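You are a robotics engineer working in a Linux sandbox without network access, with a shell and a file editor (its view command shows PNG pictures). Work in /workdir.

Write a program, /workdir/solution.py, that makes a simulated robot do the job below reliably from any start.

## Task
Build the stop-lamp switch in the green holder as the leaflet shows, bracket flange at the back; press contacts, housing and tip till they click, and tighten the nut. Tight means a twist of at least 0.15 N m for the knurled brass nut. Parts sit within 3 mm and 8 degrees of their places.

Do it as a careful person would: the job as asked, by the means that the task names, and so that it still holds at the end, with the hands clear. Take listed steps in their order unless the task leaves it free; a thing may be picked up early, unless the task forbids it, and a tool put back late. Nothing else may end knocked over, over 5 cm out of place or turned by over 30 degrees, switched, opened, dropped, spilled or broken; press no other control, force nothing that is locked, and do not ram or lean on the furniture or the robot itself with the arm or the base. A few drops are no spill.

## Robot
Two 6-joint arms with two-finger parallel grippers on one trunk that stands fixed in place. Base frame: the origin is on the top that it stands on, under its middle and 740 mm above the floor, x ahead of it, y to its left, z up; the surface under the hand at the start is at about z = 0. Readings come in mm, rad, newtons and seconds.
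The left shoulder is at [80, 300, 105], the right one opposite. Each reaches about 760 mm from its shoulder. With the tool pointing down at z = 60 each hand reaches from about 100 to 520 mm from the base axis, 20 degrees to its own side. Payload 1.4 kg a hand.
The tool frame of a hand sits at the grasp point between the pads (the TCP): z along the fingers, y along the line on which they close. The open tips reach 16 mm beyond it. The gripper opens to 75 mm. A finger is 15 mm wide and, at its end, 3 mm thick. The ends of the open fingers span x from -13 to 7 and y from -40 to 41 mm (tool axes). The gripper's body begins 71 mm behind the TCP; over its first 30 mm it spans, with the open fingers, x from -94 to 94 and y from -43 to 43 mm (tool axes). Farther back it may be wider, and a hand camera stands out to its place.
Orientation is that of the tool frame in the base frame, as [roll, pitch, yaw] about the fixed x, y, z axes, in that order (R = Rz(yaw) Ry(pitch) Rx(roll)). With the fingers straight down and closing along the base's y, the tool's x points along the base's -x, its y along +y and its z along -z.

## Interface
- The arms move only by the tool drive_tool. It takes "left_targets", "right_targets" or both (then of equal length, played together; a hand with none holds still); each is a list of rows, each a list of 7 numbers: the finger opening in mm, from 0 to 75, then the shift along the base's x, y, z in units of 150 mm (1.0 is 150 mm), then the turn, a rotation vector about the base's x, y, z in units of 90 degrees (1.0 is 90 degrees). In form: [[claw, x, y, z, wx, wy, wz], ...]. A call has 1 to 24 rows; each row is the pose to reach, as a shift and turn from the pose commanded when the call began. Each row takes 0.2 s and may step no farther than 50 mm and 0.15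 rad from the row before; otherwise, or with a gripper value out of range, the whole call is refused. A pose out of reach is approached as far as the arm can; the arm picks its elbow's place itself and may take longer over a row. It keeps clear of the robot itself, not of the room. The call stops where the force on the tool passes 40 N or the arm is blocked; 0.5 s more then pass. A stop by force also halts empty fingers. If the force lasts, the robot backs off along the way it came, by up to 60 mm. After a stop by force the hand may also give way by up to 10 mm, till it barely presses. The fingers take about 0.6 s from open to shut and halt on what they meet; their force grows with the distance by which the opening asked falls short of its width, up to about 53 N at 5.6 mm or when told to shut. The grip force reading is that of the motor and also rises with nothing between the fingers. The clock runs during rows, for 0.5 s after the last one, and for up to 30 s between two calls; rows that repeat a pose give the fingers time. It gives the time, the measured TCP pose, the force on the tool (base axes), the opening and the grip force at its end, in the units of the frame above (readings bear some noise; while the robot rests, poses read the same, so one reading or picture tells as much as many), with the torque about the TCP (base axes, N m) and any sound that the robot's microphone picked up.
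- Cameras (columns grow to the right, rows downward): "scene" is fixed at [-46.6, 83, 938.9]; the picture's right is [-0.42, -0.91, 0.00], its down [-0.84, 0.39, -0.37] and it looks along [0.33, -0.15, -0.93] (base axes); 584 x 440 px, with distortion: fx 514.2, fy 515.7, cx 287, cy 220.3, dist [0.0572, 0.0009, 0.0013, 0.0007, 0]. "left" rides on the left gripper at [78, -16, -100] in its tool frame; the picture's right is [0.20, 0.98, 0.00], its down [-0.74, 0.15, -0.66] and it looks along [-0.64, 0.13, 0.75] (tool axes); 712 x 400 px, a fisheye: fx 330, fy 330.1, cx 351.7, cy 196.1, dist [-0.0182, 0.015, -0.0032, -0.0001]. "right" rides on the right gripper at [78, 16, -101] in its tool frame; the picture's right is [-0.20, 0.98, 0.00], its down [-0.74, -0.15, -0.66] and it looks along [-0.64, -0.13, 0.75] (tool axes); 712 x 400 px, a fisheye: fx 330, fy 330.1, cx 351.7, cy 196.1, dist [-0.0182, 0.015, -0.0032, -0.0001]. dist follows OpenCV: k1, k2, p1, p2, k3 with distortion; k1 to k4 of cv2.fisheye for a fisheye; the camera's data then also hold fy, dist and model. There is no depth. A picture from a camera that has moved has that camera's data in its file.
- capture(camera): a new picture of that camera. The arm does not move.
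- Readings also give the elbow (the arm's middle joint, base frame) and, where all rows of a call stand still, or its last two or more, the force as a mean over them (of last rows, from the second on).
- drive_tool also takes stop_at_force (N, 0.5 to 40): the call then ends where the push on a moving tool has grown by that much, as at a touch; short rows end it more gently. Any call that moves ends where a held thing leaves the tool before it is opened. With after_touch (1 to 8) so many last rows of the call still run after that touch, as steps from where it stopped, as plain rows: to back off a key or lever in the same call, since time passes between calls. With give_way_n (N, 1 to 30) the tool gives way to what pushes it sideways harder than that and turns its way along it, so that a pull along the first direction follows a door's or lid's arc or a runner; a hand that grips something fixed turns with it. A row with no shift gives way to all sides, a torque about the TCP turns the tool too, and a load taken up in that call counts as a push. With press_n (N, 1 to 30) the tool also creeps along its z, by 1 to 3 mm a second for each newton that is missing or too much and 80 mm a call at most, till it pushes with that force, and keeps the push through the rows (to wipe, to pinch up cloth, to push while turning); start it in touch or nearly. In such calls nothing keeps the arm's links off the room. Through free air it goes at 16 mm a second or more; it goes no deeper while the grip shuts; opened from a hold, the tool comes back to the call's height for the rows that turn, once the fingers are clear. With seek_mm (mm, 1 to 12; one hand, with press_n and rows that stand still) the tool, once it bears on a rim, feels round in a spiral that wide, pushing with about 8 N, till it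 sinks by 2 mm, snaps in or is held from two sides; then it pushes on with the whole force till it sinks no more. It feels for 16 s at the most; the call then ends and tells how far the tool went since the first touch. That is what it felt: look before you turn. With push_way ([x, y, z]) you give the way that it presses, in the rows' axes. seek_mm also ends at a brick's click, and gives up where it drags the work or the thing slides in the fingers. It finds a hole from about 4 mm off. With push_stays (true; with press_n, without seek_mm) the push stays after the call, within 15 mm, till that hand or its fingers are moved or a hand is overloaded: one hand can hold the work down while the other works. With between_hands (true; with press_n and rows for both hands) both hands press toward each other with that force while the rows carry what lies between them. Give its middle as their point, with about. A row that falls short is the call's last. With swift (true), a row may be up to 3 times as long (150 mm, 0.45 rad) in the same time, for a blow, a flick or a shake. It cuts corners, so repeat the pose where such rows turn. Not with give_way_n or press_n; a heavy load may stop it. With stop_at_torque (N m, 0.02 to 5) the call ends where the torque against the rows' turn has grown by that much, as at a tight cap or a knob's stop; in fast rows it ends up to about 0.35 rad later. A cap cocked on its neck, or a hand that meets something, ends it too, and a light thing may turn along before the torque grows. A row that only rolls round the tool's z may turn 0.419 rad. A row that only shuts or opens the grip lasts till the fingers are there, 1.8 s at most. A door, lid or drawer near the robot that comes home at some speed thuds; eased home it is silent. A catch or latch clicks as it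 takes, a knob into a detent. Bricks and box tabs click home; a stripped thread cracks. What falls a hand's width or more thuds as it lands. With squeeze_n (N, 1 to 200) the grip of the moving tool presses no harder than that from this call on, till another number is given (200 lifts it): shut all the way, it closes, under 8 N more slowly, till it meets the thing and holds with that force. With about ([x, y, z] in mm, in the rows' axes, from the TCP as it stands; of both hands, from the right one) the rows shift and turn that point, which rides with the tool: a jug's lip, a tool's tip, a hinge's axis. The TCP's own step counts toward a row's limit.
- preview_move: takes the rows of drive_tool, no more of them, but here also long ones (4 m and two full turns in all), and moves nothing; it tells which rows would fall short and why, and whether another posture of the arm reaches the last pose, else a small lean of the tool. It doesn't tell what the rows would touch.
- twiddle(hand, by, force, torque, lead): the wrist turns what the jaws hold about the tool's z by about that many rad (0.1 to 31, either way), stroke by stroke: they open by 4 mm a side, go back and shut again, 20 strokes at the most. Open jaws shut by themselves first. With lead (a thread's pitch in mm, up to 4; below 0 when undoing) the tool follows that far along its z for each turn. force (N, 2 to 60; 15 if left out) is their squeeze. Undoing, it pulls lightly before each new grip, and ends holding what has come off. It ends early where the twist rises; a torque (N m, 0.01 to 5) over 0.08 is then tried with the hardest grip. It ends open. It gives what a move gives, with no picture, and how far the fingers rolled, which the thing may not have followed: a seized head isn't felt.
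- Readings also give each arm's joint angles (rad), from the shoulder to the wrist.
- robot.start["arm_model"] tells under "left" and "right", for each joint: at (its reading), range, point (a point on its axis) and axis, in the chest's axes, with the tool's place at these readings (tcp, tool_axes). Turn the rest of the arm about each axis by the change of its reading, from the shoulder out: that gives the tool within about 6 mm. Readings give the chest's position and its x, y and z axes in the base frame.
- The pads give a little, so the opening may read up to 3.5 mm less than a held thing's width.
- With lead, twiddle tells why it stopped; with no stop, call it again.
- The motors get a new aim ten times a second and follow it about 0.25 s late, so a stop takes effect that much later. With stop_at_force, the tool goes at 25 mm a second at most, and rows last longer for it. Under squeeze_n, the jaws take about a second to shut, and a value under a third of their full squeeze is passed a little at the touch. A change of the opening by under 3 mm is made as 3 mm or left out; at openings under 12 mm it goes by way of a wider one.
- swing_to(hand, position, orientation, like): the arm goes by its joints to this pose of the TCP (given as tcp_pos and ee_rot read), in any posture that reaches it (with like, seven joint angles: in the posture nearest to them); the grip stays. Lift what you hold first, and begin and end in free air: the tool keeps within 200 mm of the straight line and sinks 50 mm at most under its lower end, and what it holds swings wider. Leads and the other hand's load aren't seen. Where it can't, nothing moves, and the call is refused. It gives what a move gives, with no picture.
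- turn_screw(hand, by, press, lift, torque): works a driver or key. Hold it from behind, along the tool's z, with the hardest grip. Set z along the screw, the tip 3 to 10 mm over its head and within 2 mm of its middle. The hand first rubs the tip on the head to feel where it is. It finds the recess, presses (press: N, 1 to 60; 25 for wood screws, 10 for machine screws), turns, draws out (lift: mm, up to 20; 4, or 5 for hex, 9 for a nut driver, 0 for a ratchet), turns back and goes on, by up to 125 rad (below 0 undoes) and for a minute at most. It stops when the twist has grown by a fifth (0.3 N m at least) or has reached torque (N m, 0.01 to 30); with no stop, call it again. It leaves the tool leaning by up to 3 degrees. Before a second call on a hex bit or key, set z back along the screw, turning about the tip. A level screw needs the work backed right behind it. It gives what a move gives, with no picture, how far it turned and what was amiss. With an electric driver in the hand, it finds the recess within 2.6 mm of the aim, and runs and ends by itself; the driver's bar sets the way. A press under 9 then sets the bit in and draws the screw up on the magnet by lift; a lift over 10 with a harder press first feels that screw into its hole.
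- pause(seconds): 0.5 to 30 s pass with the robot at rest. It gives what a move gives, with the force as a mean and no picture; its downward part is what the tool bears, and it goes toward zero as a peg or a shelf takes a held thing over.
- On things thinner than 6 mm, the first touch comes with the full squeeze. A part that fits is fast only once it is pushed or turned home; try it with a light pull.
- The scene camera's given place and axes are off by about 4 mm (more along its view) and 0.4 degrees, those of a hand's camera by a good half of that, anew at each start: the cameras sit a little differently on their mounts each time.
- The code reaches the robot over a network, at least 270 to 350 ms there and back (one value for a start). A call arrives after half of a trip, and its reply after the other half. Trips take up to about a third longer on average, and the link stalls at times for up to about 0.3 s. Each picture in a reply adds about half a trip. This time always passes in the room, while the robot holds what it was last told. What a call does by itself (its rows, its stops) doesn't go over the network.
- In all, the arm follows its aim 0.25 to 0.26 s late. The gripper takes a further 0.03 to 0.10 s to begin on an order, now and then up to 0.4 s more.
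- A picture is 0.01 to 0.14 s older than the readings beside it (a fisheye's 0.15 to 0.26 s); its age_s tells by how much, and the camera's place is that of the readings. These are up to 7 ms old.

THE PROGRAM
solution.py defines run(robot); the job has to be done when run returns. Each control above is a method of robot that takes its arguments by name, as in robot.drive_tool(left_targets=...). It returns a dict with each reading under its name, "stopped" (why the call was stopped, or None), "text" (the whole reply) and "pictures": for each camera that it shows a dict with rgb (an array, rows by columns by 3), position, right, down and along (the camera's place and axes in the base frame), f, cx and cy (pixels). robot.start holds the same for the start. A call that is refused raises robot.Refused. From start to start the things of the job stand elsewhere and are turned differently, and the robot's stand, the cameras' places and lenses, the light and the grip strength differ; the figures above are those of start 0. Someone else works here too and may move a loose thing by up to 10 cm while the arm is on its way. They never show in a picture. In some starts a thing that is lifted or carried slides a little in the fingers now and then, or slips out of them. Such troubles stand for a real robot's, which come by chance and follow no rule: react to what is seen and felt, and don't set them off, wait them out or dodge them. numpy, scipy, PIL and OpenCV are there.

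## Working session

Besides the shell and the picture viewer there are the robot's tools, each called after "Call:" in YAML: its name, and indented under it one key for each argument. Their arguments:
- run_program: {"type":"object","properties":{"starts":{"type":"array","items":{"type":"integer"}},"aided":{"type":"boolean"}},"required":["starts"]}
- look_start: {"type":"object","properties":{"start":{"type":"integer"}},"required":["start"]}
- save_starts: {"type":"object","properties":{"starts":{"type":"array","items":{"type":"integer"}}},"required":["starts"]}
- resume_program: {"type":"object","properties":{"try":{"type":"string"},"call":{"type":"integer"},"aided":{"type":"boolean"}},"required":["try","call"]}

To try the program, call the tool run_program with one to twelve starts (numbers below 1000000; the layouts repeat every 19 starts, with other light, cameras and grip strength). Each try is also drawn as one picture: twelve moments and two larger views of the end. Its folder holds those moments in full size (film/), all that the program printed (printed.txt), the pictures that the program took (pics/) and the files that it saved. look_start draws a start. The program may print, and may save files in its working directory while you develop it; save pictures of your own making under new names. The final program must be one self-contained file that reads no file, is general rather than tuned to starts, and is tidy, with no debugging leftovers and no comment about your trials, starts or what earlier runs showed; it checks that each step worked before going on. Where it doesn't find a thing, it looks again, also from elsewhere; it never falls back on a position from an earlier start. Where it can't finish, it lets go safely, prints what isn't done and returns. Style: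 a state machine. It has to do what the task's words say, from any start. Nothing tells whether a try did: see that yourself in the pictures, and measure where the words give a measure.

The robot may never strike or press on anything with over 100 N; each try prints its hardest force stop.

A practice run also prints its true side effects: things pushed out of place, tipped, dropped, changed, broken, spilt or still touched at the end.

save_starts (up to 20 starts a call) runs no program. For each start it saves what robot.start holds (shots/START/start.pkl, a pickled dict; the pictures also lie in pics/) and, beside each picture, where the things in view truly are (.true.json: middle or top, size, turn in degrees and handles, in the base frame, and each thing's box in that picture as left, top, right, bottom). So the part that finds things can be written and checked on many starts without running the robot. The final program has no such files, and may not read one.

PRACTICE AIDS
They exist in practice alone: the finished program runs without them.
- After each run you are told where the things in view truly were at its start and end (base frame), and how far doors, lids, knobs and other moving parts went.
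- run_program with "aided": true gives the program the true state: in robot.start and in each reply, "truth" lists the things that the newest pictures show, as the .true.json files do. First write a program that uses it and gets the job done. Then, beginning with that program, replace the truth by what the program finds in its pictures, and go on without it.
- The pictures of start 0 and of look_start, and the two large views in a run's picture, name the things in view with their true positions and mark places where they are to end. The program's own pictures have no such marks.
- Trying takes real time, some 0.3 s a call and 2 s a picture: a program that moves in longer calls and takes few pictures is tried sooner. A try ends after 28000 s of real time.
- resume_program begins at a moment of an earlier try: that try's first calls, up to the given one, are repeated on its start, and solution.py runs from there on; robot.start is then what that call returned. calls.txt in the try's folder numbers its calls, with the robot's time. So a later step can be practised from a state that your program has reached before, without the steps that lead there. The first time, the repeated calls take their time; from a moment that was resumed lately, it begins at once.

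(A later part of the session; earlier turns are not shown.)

```bash
cd /workdir && sed -n 150,390p src/b_vision.py
```

```text
        side = np.c_[normals[:, 1], -normals[:, 0]][:, None]
        profile = sum(sample(smoothed(self), line + offset * side) for offset in (-1, 0, 1)) / 3
        slope = np.linalg.norm(profile[:, 2:] - profile[:, :-2], axis=2)
        before, here, after = slope[:, :-2], slope[:, 1:-1], slope[:, 2:]
        places = steps[2:-2]
        merit = np.sqrt(here) * ((here >= before) & (here > after))
        merit = merit * np.exp(-0.5 * np.square(places / (0.75 * reach)))
        rows, best = np.arange(len(pixels)), merit.argmax(axis=1)
        a, b, c = before[rows, best], here[rows, best], after[rows, best]
        offsets = places[best] + (0.25 * (c - a) / np.maximum(2 * b - a - c, 1e-6)).clip(-.3, .3)
        return offsets, b * (merit[rows, best] > 0)


def sample(image, pixels):
    pixels = np.asarray(pixels, np.float32)
    return cv2.remap(image, pixels[..., 0], pixels[..., 1], cv2.INTER_CUBIC,
                     borderMode=cv2.BORDER_REPLICATE)


def lonely(pixels, normals):
    """Weights that fall for edge points with another, parallel edge right beside them."""
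    weights = np.ones(len(pixels))
    a, b = cKDTree(pixels).query_pairs(3.2, output_type="ndarray").T
    across = np.abs(((pixels[a] - pixels[b]) * normals[a]).sum(axis=1))
    close = (np.abs((normals[a] * normals[b]).sum(axis=1)) > 0.9) & (across > 0.5) & (across < 2.4)
    weights[a[close]] = weights[b[close]] = 0.2
    return weights


def edge_terms(view, place, points, tangents, reach):
    """Misfit (px) of each edge point, its weight, and its slope against a move of the point."""
    pixels, normals, length = view.outline(place, points, tangents)
    offsets, contrast = view.find_edges(pixels, normals, reach)
    world = carry(place, points)
    slopes = np.stack([((view.project(world + 0.05 * axis) - pixels) * normals).sum(axis=1) * 20
                       for axis in (X, Y, Z)], axis=1)
    clear = ((contrast - 3) / 9).clip(0, 1)
    weights = clear * length * lonely(pixels, normals) / (1 + np.square(offsets / (0.3 * reach))) ** 2
    return world, offsets, weights, slopes, clear


class Fit:
    """The outcome of a fit: the pose, what the edges alone tell of it and how well they agree."""

    def __init__(self, place, information, agreement, count):
        self.pose, self.information = place, information
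        self.agreement, self.count = agreement, count


EDGE_NOISE = 0.9
WIDE, NARROW = (7, 5, 4, 3, 2.2, 1.6, 1.6), (3, 2.2, 1.6, 1.6)


def solve_pose(start, prior, firmness, gather, reaches):
    """Gauss-Newton steps on the edge terms that gather(pose, reach, afresh) yields."""
    place, information, agreement, count = start, np.zeros((6, 6)), 0.0, 0
    for index, reach in enumerate(reaches):
        terms = gather(place, reach, index % 2 == 0)
        if not terms:
            break
        world, offsets, weights, slopes, clear = (np.concatenate(t) for t in zip(*terms))
        rows = np.c_[slopes, np.cross(world - place[:3, 3], slopes)]
        scale = 1 / (EDGE_NOISE * max(1, reach / 2)) ** 2
        information = scale * (rows.T * weights) @ rows
        pull = scale * (rows.T * weights) @ offsets - firmness @ gap(place, prior)
        place = nudged(place, np.linalg.solve(information + firmness, pull))
        agreement, count = float(np.mean(clear * (np.abs(offsets) < 0.8))), len(offsets)
    return Fit(place, information, agreement, count)


def fit_thing(views, shape, start, firmness, others=(), reaches=WIDE, prior=None):
    """The pose of a shape in pictures whose cameras' poses are known."""
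    seen = []

    def gather(place, reach, afresh):
        if afresh:
            seen[:] = [(view, view.seen_edges(shape, place, others)) for view in views]
        return [edge_terms(view, place, *edges, reach) for view, edges in seen if len(edges[0]) > 3]

    return solve_pose(start, start if prior is None else prior, firmness, gather, reaches)


def fit_camera(view, things, firmness, others=(), reaches=WIDE, prior=None):
    """Moves a view's camera to where the things of known pose fit its picture."""
    seen = []

    def gather(place, reach, afresh):
        view.pose = place
        if afresh:
            seen[:] = [(at, view.seen_edges(shape, at, [t for t in things if t[1] is not at]
                                            + list(others))) for shape, at in things]
        terms = [edge_terms(view, at, *edges, reach) for at, edges in seen if len(edges[0]) > 3]
        return [(world, offsets, weights, -slopes, clear)
                for world, offsets, weights, slopes, clear in terms]

    fit = solve_pose(view.pose, view.pose if prior is None else prior, firmness, gather, reaches)
    view.pose = fit.pose
    return fit


class Search:
    """Slides a shape's edges and colours over the part of a picture around one pixel."""

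    BINS = 12

    def __init__(self, view, pixel, radius, span):
        self.view, self.radius = view, int(radius)
        self.half = self.radius + int(span)
        self.corner = np.round(pixel).astype(int) - self.half
        patch = self.cut(smoothed(view), cv2.BORDER_REPLICATE)
        gx = cv2.Sobel(patch, cv2.CV_32F, 1, 0) / 8
        gy = cv2.Sobel(patch, cv2.CV_32F, 0, 1) / 8
        xx, xy, yy = (gx * gx).sum(axis=2), (gx * gy).sum(axis=2), (gy * gy).sum(axis=2)
        self.maps = []
        for angle in np.arange(self.BINS) * np.pi / self.BINS:
            c, s = np.cos(angle), np.sin(angle)
            across = np.sqrt(np.abs(c * c * xx + 2 * c * s * xy + s * s * yy))
            along = np.sqrt(np.abs(s * s * xx - 2 * c * s * xy + c * c * yy))
            strength = np.maximum(across - 1.5 * along - 1, 0).astype(np.float32)
            self.maps.append(cv2.GaussianBlur(strength / (strength + 6), (0, 0), 0.9))

    def cut(self, image, border=cv2.BORDER_CONSTANT):
        move = np.float32([[1, 0, -self.corner[0]], [0, 1, -self.corner[1]]])
        return cv2.warpAffine(image, move, (2 * self.half + 1,) * 2, flags=cv2.INTER_NEAREST,
                              borderMode=border)

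    def total(self, maps, pixels, weights):
        """The weighted mean of the maps under the pixels, for every shift of them."""
        size = 2 * self.radius + 1
        result = np.zeros((size, size), np.float32)
        cells = np.round(pixels - self.corner).astype(int) - self.radius
        for image, (u, v), weight in zip(maps, cells, weights):
            if 0 <= min(u, v) and max(u, v) + size <= len(image):
                result += np.float32(weight) * image[v:v + size, u:u + size]
        return result / max(np.sum(weights), 1e-6)

    def edge_scores(self, shape, place, most=160):
        eye = carry(inverse(place), self.view.eye)
        points, tangents = shape.edges(eye)
        seen = np.flatnonzero(~shape.hides(points, eye))
        seen = seen[::1 + len(seen) // most]
        pixels, normals, length = self.view.outline(place, points[seen], tangents[seen])
        bins = np.round(np.arctan2(normals[:, 1], normals[:, 0]) / np.pi * self.BINS).astype(int)
        return self.total([self.maps[b % self.BINS] for b in bins], pixels, length)

    def fill_scores(self, shape, place, tint, colour, open_view):
        """How well a colour fills a shape's outline and ends there, where the view is open."""
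        size = 2 * (self.half - self.radius) + 1
        inside = self.view.mask([(shape, place)], self.corner + self.radius, size, tint)
        whole = self.view.mask([(shape, place)], self.corner + self.radius, size)
        width = 2 * int(2 + 0.12 * np.sqrt(whole.sum())) + 1
        around = cv2.dilate(whole, np.ones((width, width), np.uint8)) - whole
        hit, area, spill = (cv2.matchTemplate(image, np.float32(kernel), cv2.TM_CCORR) for image, kernel
                            in ((colour, inside), (open_view, inside), (colour, around)))
        return hit / (0.8 * area + 0.2 * inside.sum() + 1.5 * spill + 1)

    def peak(self, scores):
        row, column = np.unravel_index(scores.argmax(), scores.shape)
        return float(scores[row, column]), np.array([column, row]) - self.radius


class Probe:
    """Scores many small changes of a thing's pose against one picture at once."""

    def __init__(self, view, kind, place, others, reach):
        self.view, self.origin = view, place[:3, 3]
        search = Search(view, view.project(self.origin), reach * view.scale_at(self.origin),
                        span_in(view, kind.shape, place))
        points, tangents = view.seen_edges(kind.shape, place, others)
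        points, tangents = points[::1 + len(points) // 110], tangents[::1 + len(points) // 110]
        _, normals, length = view.outline(place, points, tangents)
        layers = np.round(np.arctan2(normals[:, 1], normals[:, 0]) / np.pi * Search.BINS).astype(int) % Search.BINS
        inner = np.vstack([0.8 * skin + 0.2 * skin.mean(axis=0) for skin in kind.shape.coloured(kind.tint)])
        inner = inner[view.shows(view.project(carry(place, inner))) & ~view.hidden(carry(place, inner), others, 2)]
        inner = inner[::1 + len(inner) // 50]
        self.levers = np.vstack([points, inner]) @ place[:3, :3].T
        self.layers = np.r_[layers, np.full(len(inner), Search.BINS)]
        self.weights = np.r_[length / (length.sum() + 8), np.full(len(inner), 0.4 / (len(inner) + 8))]
        self.corner, self.count = search.corner, len(points)
        self.sharp = np.array(search.maps + [search.cut(view.tint(kind.tint))])
        self.soft = np.array([cv2.GaussianBlur(image, (0, 0), 1.5) for image in self.sharp])

    def scores(self, steps, soft=False):
        moved = self.levers @ Rotation.from_rotvec(-steps[:, 3:]).as_matrix() + steps[:, None, :3] + self.origin
        cells = (self.view.project(moved) - self.corner).round().astype(int).clip(0, self.sharp.shape[1] - 1)
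        return (self.soft if soft else self.sharp)[self.layers, cells[..., 1], cells[..., 0]] @ self.weights


def hunt(views, kind, prior, firmness, others=()):
    """The fit of a thing that may be well off its prior pose: many poses are drawn, the best refined."""
    spread, random = np.linalg.cholesky(np.linalg.inv(firmness)), np.random.default_rng(1)
    probes = [Probe(view, kind, prior, others, 3 * np.abs(spread[:3]).max() + 3) for view in views]
    draws = np.vstack([np.zeros(6), 1.2 * random.normal(size=(2400, 6))])
    for width in (0.5, 0.25, 0.12, 0):
        scores = sum(probe.scores(draws @ spread.T, width > 0.2) for probe in probes)
        best = draws[np.argsort(0.004 * np.square(draws).sum(axis=1) - scores)[:24]]
        draws = np.vstack([best, np.repeat(best, 40, axis=0) + width * random.normal(size=(960, 6))])
    fits = [fit_thing(views, kind.shape, start, firmness, others, NARROW, prior)
            for start in (prior, nudged(prior, spread @ best[0]))]
    fit = max(fits, key=lambda f: f.agreement - 0.004 * gap(f.pose, prior) @ firmness @ gap(f.pose, prior))
    fit.colour = colour_share(views, kind, fit.pose, others)
    return fit


def colour_share(views, kind, place, others):
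    """How much of what the pictures show of a thing at a pose has the thing's colour."""
    inner = carry(place, np.vstack([0.8 * skin + 0.2 * skin.mean(axis=0) for skin in kind.shape.coloured(kind.tint)]))
    values = []
    for view in views:
        pixels = view.project(inner)
        pixels = pixels[view.shows(pixels) & ~view.hidden(inner, others)].round().astype(int)
        values += list(view.tints[kind.tint][pixels[:, 1], pixels[:, 0]] / 255)
    return float(np.mean(values)) if values else 0.0


def span_in(view, shape, place):
    """How far, in pixels, a shape reaches from its origin's pixel."""
    pixels = view.project(carry(place, np.vstack(shape.corners)))
    return min(np.abs(pixels - view.project(place[:3, 3])).max() * 1.25 + 6, 260)


def aim_camera(view, shape, place, radius, rolls):
    """Turns a view's camera till a shape of known pose lies on its picture."""
    start, target = view.pose, place[:3, 3]
    pixel = view.project(target)
    search = Search(view, pixel, radius, span_in(view, shape, place))
    best = (-1, start)
    for roll in rolls:
        view.pose = nudged(start, np.r_[0, 0, 0, unit(target - view.eye) * roll])
        score, shift = search.peak(search.edge_scores(shape, place))
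        swing = turn_onto(view.ray(pixel + shift), target - view.eye)
        best = max(best, (score, pose(view.eye, swing @ view.pose[:3, :3])), key=lambda b: b[0])
    view.pose = best[1]
```

```bash
cd /workdir && wc -l src/* && cat build.sh ed.py
```

```text
   236 src/a_geometry.py
   382 src/b_vision.py
   256 src/c_models.py
   356 src/d_arm.py
   252 src/e_bench.py
   254 src/f_find.py
   241 src/g_plan.py
   107 src/h_setup.py
   606 src/i_job.py
  2690 total
#!/bin/bash
# build.sh [exp file]: concatenates src into solution.py, plus an optional development tail
cd /workdir; cat src/*.py "$@" > solution.py; python3 -m py_compile solution.py && rm -rf __pycache__/solution*
def sub(f,a,b,c=1):
    f='/workdir/src/'+f if '/' not in f else f
    s=open(f).read(); assert a in s,(f,a); open(f,'w').write(s.replace(a,b,c))
def between(f,a,b,new):
    f='/workdir/src/'+f if '/' not in f else f
    s=open(f).read(); i=s.index(a); j=s.index(b,i+1) if b else len(s); open(f,'w').write(s[:i]+new+s[j:])
```

```bash
cd /workdir && cat src/d_arm*
```

```text
# ---------------------------------------------------------------------------- arms

JOINTS = [0, 1, 3, 4, 5, 6]
FINGERS_DOWN = np.diag([-1.0, 1, -1])
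POSE_WEIGHT = np.array([1, 1, 1, 150, 150, 150])


class Stopped(Exception):
    """The robot ended a move early."""


class Chain:
    """An arm's kinematics, as the robot reads them or with their errors.

    The errors are the joints' zeros, the sag of three joints, the tool's seat and the base's place.
    """

    SPREAD = np.array([0.03] + [0.035] * 5 + [0.008] * 3 + [1.0, 1.0, 2.0] + [0.005] * 3 + [8.0] * 2)

    def __init__(self, start, side):
        model = start["arm_model"][side]
        chest = np.array(start["chest position"], float).round()
        self.home = np.array(model["at"])[JOINTS]
        self.limits = np.array(model["range"])[JOINTS]
        self.points = np.array(model["point"])[JOINTS] + chest
        self.axes = unit(np.array(model["axis"])[JOINTS])
        self.tool = pose(model["tcp"] + chest,
                         Rotation.from_matrix(np.array(model["tool_axes"]).T).as_matrix())
        self.errors = None

    def links(self, joints):
        """The tool's pose, and each joint's axis and a point on it."""
        rotation, shift, axes, points = np.eye(3), np.zeros(3), [], []
        for axis, point, angle in zip(self.axes, self.points, joints - self.home):
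            axes.append(rotation @ axis)
            points.append(rotation @ point + shift)
            rotation = rotation @ turn(axis * angle)
            shift = points[-1] - rotation @ point
        return pose(shift, rotation) @ self.tool, np.array(axes), np.array(points)

    def plain(self, joints):
        tool, axes, points = self.links(joints)
        return tool, np.vstack([np.cross(axes, tool[:3, 3] - points).T, axes.T])

    def actual(self, joints):
        """The angles at which the joints truly stand."""
        sag = self.errors[6:9] * self.plain(joints)[1][2, 1:4] / 300
        return joints + self.errors[:6] + np.r_[0, sag, 0, 0]

    def forward(self, joints):
        """The tool's pose and its Jacobian."""
        if self.errors is None:
            return self.plain(joints)
        tool, jacobian = self.plain(self.actual(joints))
        tool = tool @ pose(self.errors[9:12], turn(self.errors[12:15]))
        return shifted(tool, np.r_[self.errors[15:], 0]), jacobian

    def guess(self, tool):
        """Joint angles from the arm's build, good enough to start from."""
        base, shoulder, elbow, wrist, cross, flange = self.points
        centre = np.r_[flange[:2], cross[2]]
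        aim = carry(tool @ inverse(self.tool), centre) - base
        swing = heading(aim)
        local = turn(-Z * swing) @ tool[:3, :3] @ self.tool[:3, :3].T
        pitch = np.arctan2(local[0, 2], local[2, 2])
        roll, spin = -np.arcsin(np.clip(local[1, 2], -1, 1)), np.arctan2(local[1, 0], local[1, 1])
        aim = np.array([norm(aim[:2]), 0, aim[2]]) + base - shoulder - turn(Y * pitch) @ (centre - wrist)
        aim, upper, fore = aim[::2], (elbow - shoulder)[::2], (wrist - elbow)[::2]
        a, b = norm(upper), norm(fore)
        bend = np.arccos(np.clip((aim @ aim - a * a - b * b) / (2 * a * b), -1, 1))
        first = heading(upper) - heading(aim) - np.arctan2(b * np.sin(bend), a + b * np.cos(bend))
        second = bend - heading(upper) + heading(fore)
        signs = np.sign((self.axes * [Z, Y, Y, Y, X, Z]).sum(axis=1))
        return self.home + signs * [swing, first, second, wrap(pitch - first - second), roll, spin]

    def solve(self, tool, joints=None):
        """The joint angles for a tool pose, limits aside; None where there are none."""
        joints = self.guess(tool) if joints is None else joints
        for _ in range(10):
            reached, jacobian = self.forward(joints)
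            miss = gap(tool, reached) * POSE_WEIGHT
            if np.abs(miss).max() < 0.02:
                return joints
            weighted = jacobian * POSE_WEIGHT[:, None]
            step = np.linalg.solve(weighted.T @ weighted + 4 * np.eye(6), weighted.T @ miss)
            joints = joints + step * min(1, 0.4 / np.abs(step).max())
        return None

    def room(self, joints):
        """How far the joints are from their nearest limit."""
        if joints is None:
            return -1.0
        return float(min((joints - self.limits[:, 0]).min(), (self.limits[:, 1] - joints).min()))


class Arm:
    """One arm: where its hand truly is, what it was last told, and its moves."""

    FRICTION = np.array([1, 4, 2.5, 6.5, 7.5, 8]) * 1e-3
    MOST_LAG = np.array([25, 35, 40, 45, 40, 45]) * 1e-3
    JOINT_STIFFNESS = np.array([300, 420, 280, 15, 15, 15]) * 1e3
    READ_NOISE = 1.5e-3
    MARGIN = 0.04

    def __init__(self, robot, side):
        self.robot, self.side, self.reply = robot, side, robot.start
        self.sign = 1 if side == "right" else -1
        self.told, self.true = Chain(robot.start, side), Chain(robot.start, side)
        self.true.errors = np.zeros(len(Chain.SPREAD))
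        self.base = self.told.points[0]
        self.palm = palm_shape(self.sign)
        lens = np.array([[-0.2031, -0.7385, -0.643], [0.9792, -0.1533, -0.1332], [0, -0.6565, 0.7543]])
        if side == "left":
            lens = np.diag([1, -1, 1]) @ lens @ np.diag([-1, 1, 1])
        self.mount = pose([78.2, 16.2 * self.sign, -98.5], Rotation.from_matrix(lens).as_matrix())
        self.read = self.told.home.copy()
        self.command = self.read.copy()
        self.bias, self.way, self.jitter = np.zeros((3, 6))
        self.grip, self.opening = 75.0, 75.0
        self.sightings, self.sounds = [], ""

    @property
    def joints(self):
        return self.read + self.bias

    @property
    def tool(self):
        return self.true.forward(self.joints)[0]

    @property
    def force(self):
        return np.array(self.reply[self.side + "_contact_force"], float)

    @property
    def twist(self):
        """The torque about the vertical that the tool meets."""
        return float(self.reply[self.side + "_wrist_torque"][2])

    def solids(self, tool=None, opening=None):
        tool = self.tool if tool is None else tool
        places = finger_places(self.opening if opening is None else opening)
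        return [(FINGER, tool @ place) for place in places] + [(self.palm, tool)]

    def balls(self, joints):
        """Centres of the balls, with BALL_RADII, that cover the links from the shoulder to the wrist."""
        _, axes, points = self.true.links(self.true.actual(joints))
        shoulder, elbow, wrist, cross, flange = points[1:] + np.r_[self.true.errors[15:], 0]
        ahead = unit(wrist - elbow)
        crest = elbow + 30 * ahead + 55 * np.cross(ahead, axes[2])
        shares = np.linspace(0, 1, 6)[:, None]
        return np.vstack([shoulder + shares * (elbow - shoulder), crest + shares * (wrist - crest),
                          cross, cross - 36 * self.sign * axes[4], flange])

    def reach(self, tool, joints=None):
        """The joint angles that truly bring the tool to a pose, or None."""
        if joints is None and self.true.room(self.true.guess(tool)) < -0.2:
            return None
        joints = self.true.solve(tool, joints)
        return joints if self.true.room(joints) > self.MARGIN else None

    def attitude(self, point, spin, lean=0.0, tilt=0.0):
        """A tool orientation, told against the line from the arm's base to a point."""
        return (turn(Z * heading(point - self.base)) @ turn(-Y * lean) @ turn(X * tilt)
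                @ turn(Z * spin) @ FINGERS_DOWN)

    # ------------------------------------------------------------------------ seeing

    def take(self, reply):
        self.reply = reply
        self.sounds += str(reply.get("heard") or "")
        self.opening = float(reply[self.side + "_opening"])
        angles = np.array(reply[self.side + "_joint angles"], float)[JOINTS]
        tool = pose(reply[self.side + "_tcp_pos"],
                    Rotation.from_euler("xyz", reply[self.side + "_ee_rot"]).as_matrix())
        solved = self.told.solve(tool, angles)
        self.read = angles if solved is None else (angles + solved) / 2
        return reply

    def look(self):
        """A picture from the hand's camera, placed by the calibrated readings."""
        view = View(self.robot.capture(camera=self.side)["pictures"][self.side])
        view.arm, view.joints = self, self.read.copy()
        view.pose = self.tool @ self.mount
        view.hand = self.solids(inverse(self.mount))[:2] + [(CARRIAGE, inverse(self.mount))]
        return view

    def fit_mount(self, views):
        """Finds the camera's seat on the hand from the fingers in (view, opening) pairs."""
        def gather(place, reach, afresh):
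            terms = []
            for view, opening in views:
                view.pose, view.hand = place, []
                fingers = [(FINGER, at) for at in finger_places(opening)]
                for (_, at), other in zip(fingers, fingers[::-1]):
                    world, offsets, weights, slopes, clear = edge_terms(view, at, *view.seen_edges(FINGER, at, [other]), reach)
                    terms.append((world, offsets, weights, -slopes, clear))
            return terms

        ray = unit(TIP * Z - self.mount[:3, 3])
        starts = [shifted(self.mount, depth * ray + [0, y, z])
                  for depth in (-7, 0, 7) for y in (-3, 0, 3) for z in (-4, 0, 4)]
        fit = max((solve_pose(start, self.mount, stiffness(5, 0.003), gather, WIDE) for start in starts),
                  key=lambda fit: fit.agreement)
        self.mount = fit.pose
        return fit.agreement

    def calibrate(self):
        """Fits the chain's errors to all sightings of the fixtures."""
        for robust in (np.inf, 60, 25, 25):
            normal = np.diag(1 / Chain.SPREAD ** 2)
            pull = -normal @ self.true.errors
            for joints, camera, information in self.sightings:
                tool, jacobian = self.true.forward(joints)
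                lever = np.eye(6)
                lever[:3, 3:] = np.cross(np.eye(3), camera[:3, 3] - tool[:3, 3]).T
                slopes = lever @ np.c_[jacobian, jacobian[:, 1:4] * jacobian[2, 1:4] / 300,
                                       np.kron(np.eye(2), tool[:3, :3]), np.eye(6)[:, :2]]
                play = slopes[:, :6] * self.READ_NOISE
                weight = np.linalg.inv(np.linalg.inv(information + stiffness(50, 1)) + play @ play.T
                                       + np.linalg.inv(stiffness(0.15, 0.0005)))
                miss = gap(camera, tool @ self.mount)
                weight = weight / (1 + miss @ weight @ miss / robust)
                normal, pull = normal + slopes.T @ weight @ slopes, pull + slopes.T @ weight @ miss
            self.true.errors = self.true.errors + np.linalg.solve(normal, pull)
        self.bias = np.zeros(6)

    def learn(self, view, information):
        """Takes the hand's pose from a view whose camera was fitted to the fixtures."""
        if all(np.abs(view.joints - sighting[0]).max() > 0.1 for sighting in self.sightings):
            self.sightings.append((view.joints, view.pose, information))
            self.calibrate()
        joints = self.true.solve(view.pose @ inverse(self.mount), self.joints)
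        if joints is not None and np.array_equal(view.joints, self.read):
            self.bias = joints - self.read

    def correct(self, shift):
        """Takes note that the hand is somewhat off the place where it was thought to be."""
        self.bias = self.bias + np.linalg.lstsq(self.true.forward(self.joints)[1], np.r_[shift, 0, 0, 0], rcond=1e-5)[0]

    # ------------------------------------------------------------------------ moving

    def rows(self, commands):
        origin = self.told.plain(self.command)[0]
        steps = [gap(self.told.plain(command)[0], origin) for command in commands]
        return [[float(v) for v in (self.grip, *step[:3] / 150, *step[3:] / (np.pi / 2))] for step in steps]

    def send(self, commands, **options):
        """Plays joint commands as rows; raises Stopped if the robot ends the move early."""
        low, high = self.told.limits[:, 0] + 0.004, self.told.limits[:, 1] - 0.004
        commands = [np.clip(command, low, high) for command in commands]
        for first in range(0, len(commands), 22):
            batch = commands[first:first + 22]
            reply = self.take(self.robot.drive_tool(**{self.side + "_targets": self.rows(batch)}, **options))
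            trace(self, batch)  # dev
            self.command = batch[-1]
            if reply["stopped"]:
                self.forget_command()
                raise Stopped(reply["stopped"])

    def forget_command(self):
        self.command, self.way, self.jitter = self.read.copy(), np.zeros(6), np.zeros(6)

    def spread(self, commands, pace):
        """Fills in rows between the commands, so that no row is longer than pace."""
        rows, last = [], self.command
        for command in commands:
            moves = np.array([self.told.plain(last + share * (command - last))[1] @ (command - last)
                              for share in (0, 0.5, 1)])
            count = int(np.ceil(max(np.linalg.norm(moves[:, :3], axis=1).max() / pace,
                                    np.linalg.norm(moves[:, 3:], axis=1).max() / 0.13,
                                    np.abs(command - last)[:3].max() / 0.1, 1e-3)))
            rows += [last + (command - last) * (i + 1) / count for i in range(count)]
            last = command
        return rows

    def travel(self, waypoints, pace=36):
        """Goes through joint waypoints in free air."""
        self.bias, self.jitter = np.zeros((2, 6))
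        for a, b in zip([self.command] + waypoints, waypoints):
            self.way = np.where(np.abs(b - a) > 2 * self.FRICTION, np.sign(b - a), self.way)
        rows = self.spread(waypoints, pace)
        self.send(rows + [rows[-1]])
        if (np.abs(self.command - self.read) > self.MOST_LAG).any():
            note("anchor", self.side, ((self.command - self.read) * 1e3).round(1), self.reply["text"][-300:])  # dev
            self.forget_command()

    def line(self, tool, stride):
        """Joint waypoints along the straight line to a pose, as far as it is within reach."""
        waypoints = [self.joints - self.jitter]
        origin = self.true.forward(waypoints[0])[0]
        step = gap(tool, origin)
        count = int(np.ceil(max(norm(step[:3]) / stride, norm(step[3:]) / 0.1, 1e-3)))
        for index in range(count):
            joints = self.true.solve(nudged(origin, step * (index + 1) / count), waypoints[-1])
            if self.true.room(joints) < 0:
                break
            waypoints.append(joints)
        return waypoints

    def glide(self, tool, trust=0.6, stride=4):
        """Goes straight to a pose near by, leading each joint across its friction where it turns.

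        The arm jitters round its aim, so the next move makes up for only a share of the miss.
        """
        waypoints = self.line(tool, stride)
        rows, lead, mark = [], self.command - waypoints[0], waypoints[0]
        for joints in waypoints[1:]:
            moved = ((joints - mark) * self.way > 0) | (np.abs(joints - mark) > 0.2 * self.FRICTION)
            way = np.where(moved, np.sign(joints - mark), self.way)
            lead = lead + (way - self.way) * self.FRICTION
            self.way, mark = way, np.where(moved, joints, mark)
            rows.append(mark + lead)
        if rows:
            rows = self.spread(rows, 45)
            self.send(rows + [rows[-1]])
            self.jitter = (1 - trust) * (self.joints - mark)

    def miss(self, tool, point):
        """How far a point that rides with the tool is from where a tool pose would put it."""
        return carry(tool, point) - carry(self.tool, point)

    def settle(self, tool, tolerance=0.7):
        """Goes to a pose again and again till the fingertips rest close to it; gives their miss."""
        held_up = 0
        for trust in (0.7, 0.5, 0.5, 0.4, 0.4, 0.4):
            miss = self.miss(tool, TIP * Z)
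            held_up = held_up + 1 if miss[2] < -1.6 else 0
            if held_up > 2 or (norm(miss) < tolerance and norm(gap(tool, self.tool)[3:]) < 0.025):
                break
            self.glide(tool, trust)
            tolerance += 0.04
        return norm(self.miss(tool, TIP * Z))

    def lower(self, tool, point, first, last, stride, trust=0.0):
        """Sinks from one height above a pose to another; False where a point of the tool is held up.

        Misses are made up for only while the tool is still above the pose.
        """
        count = int(np.ceil(max(0, first - last) / stride))
        for height in np.linspace(last, first, count + 1)[::-1]:
            aim = shifted(tool, height * Z)
            self.glide(aim, trust * (height > 0.5))
            moved(pose(carry(aim, point)), pose(carry(self.tool, point)), self.force)  # dev
            if 0.25 * np.clip(self.force[2], 0, 6) - self.miss(aim, point)[2] > 2.15:
                return False
        return True

    def load(self, force):
        """How far the command must lead the joints for the tool to push with a force."""
        return self.true.forward(self.joints)[1][:3].T @ force / self.JOINT_STIFFNESS

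    def set_grip(self, opening, **options):
        self.grip = float(np.clip(opening, 0, 75))
        self.send([self.command] * 3, **options)
```

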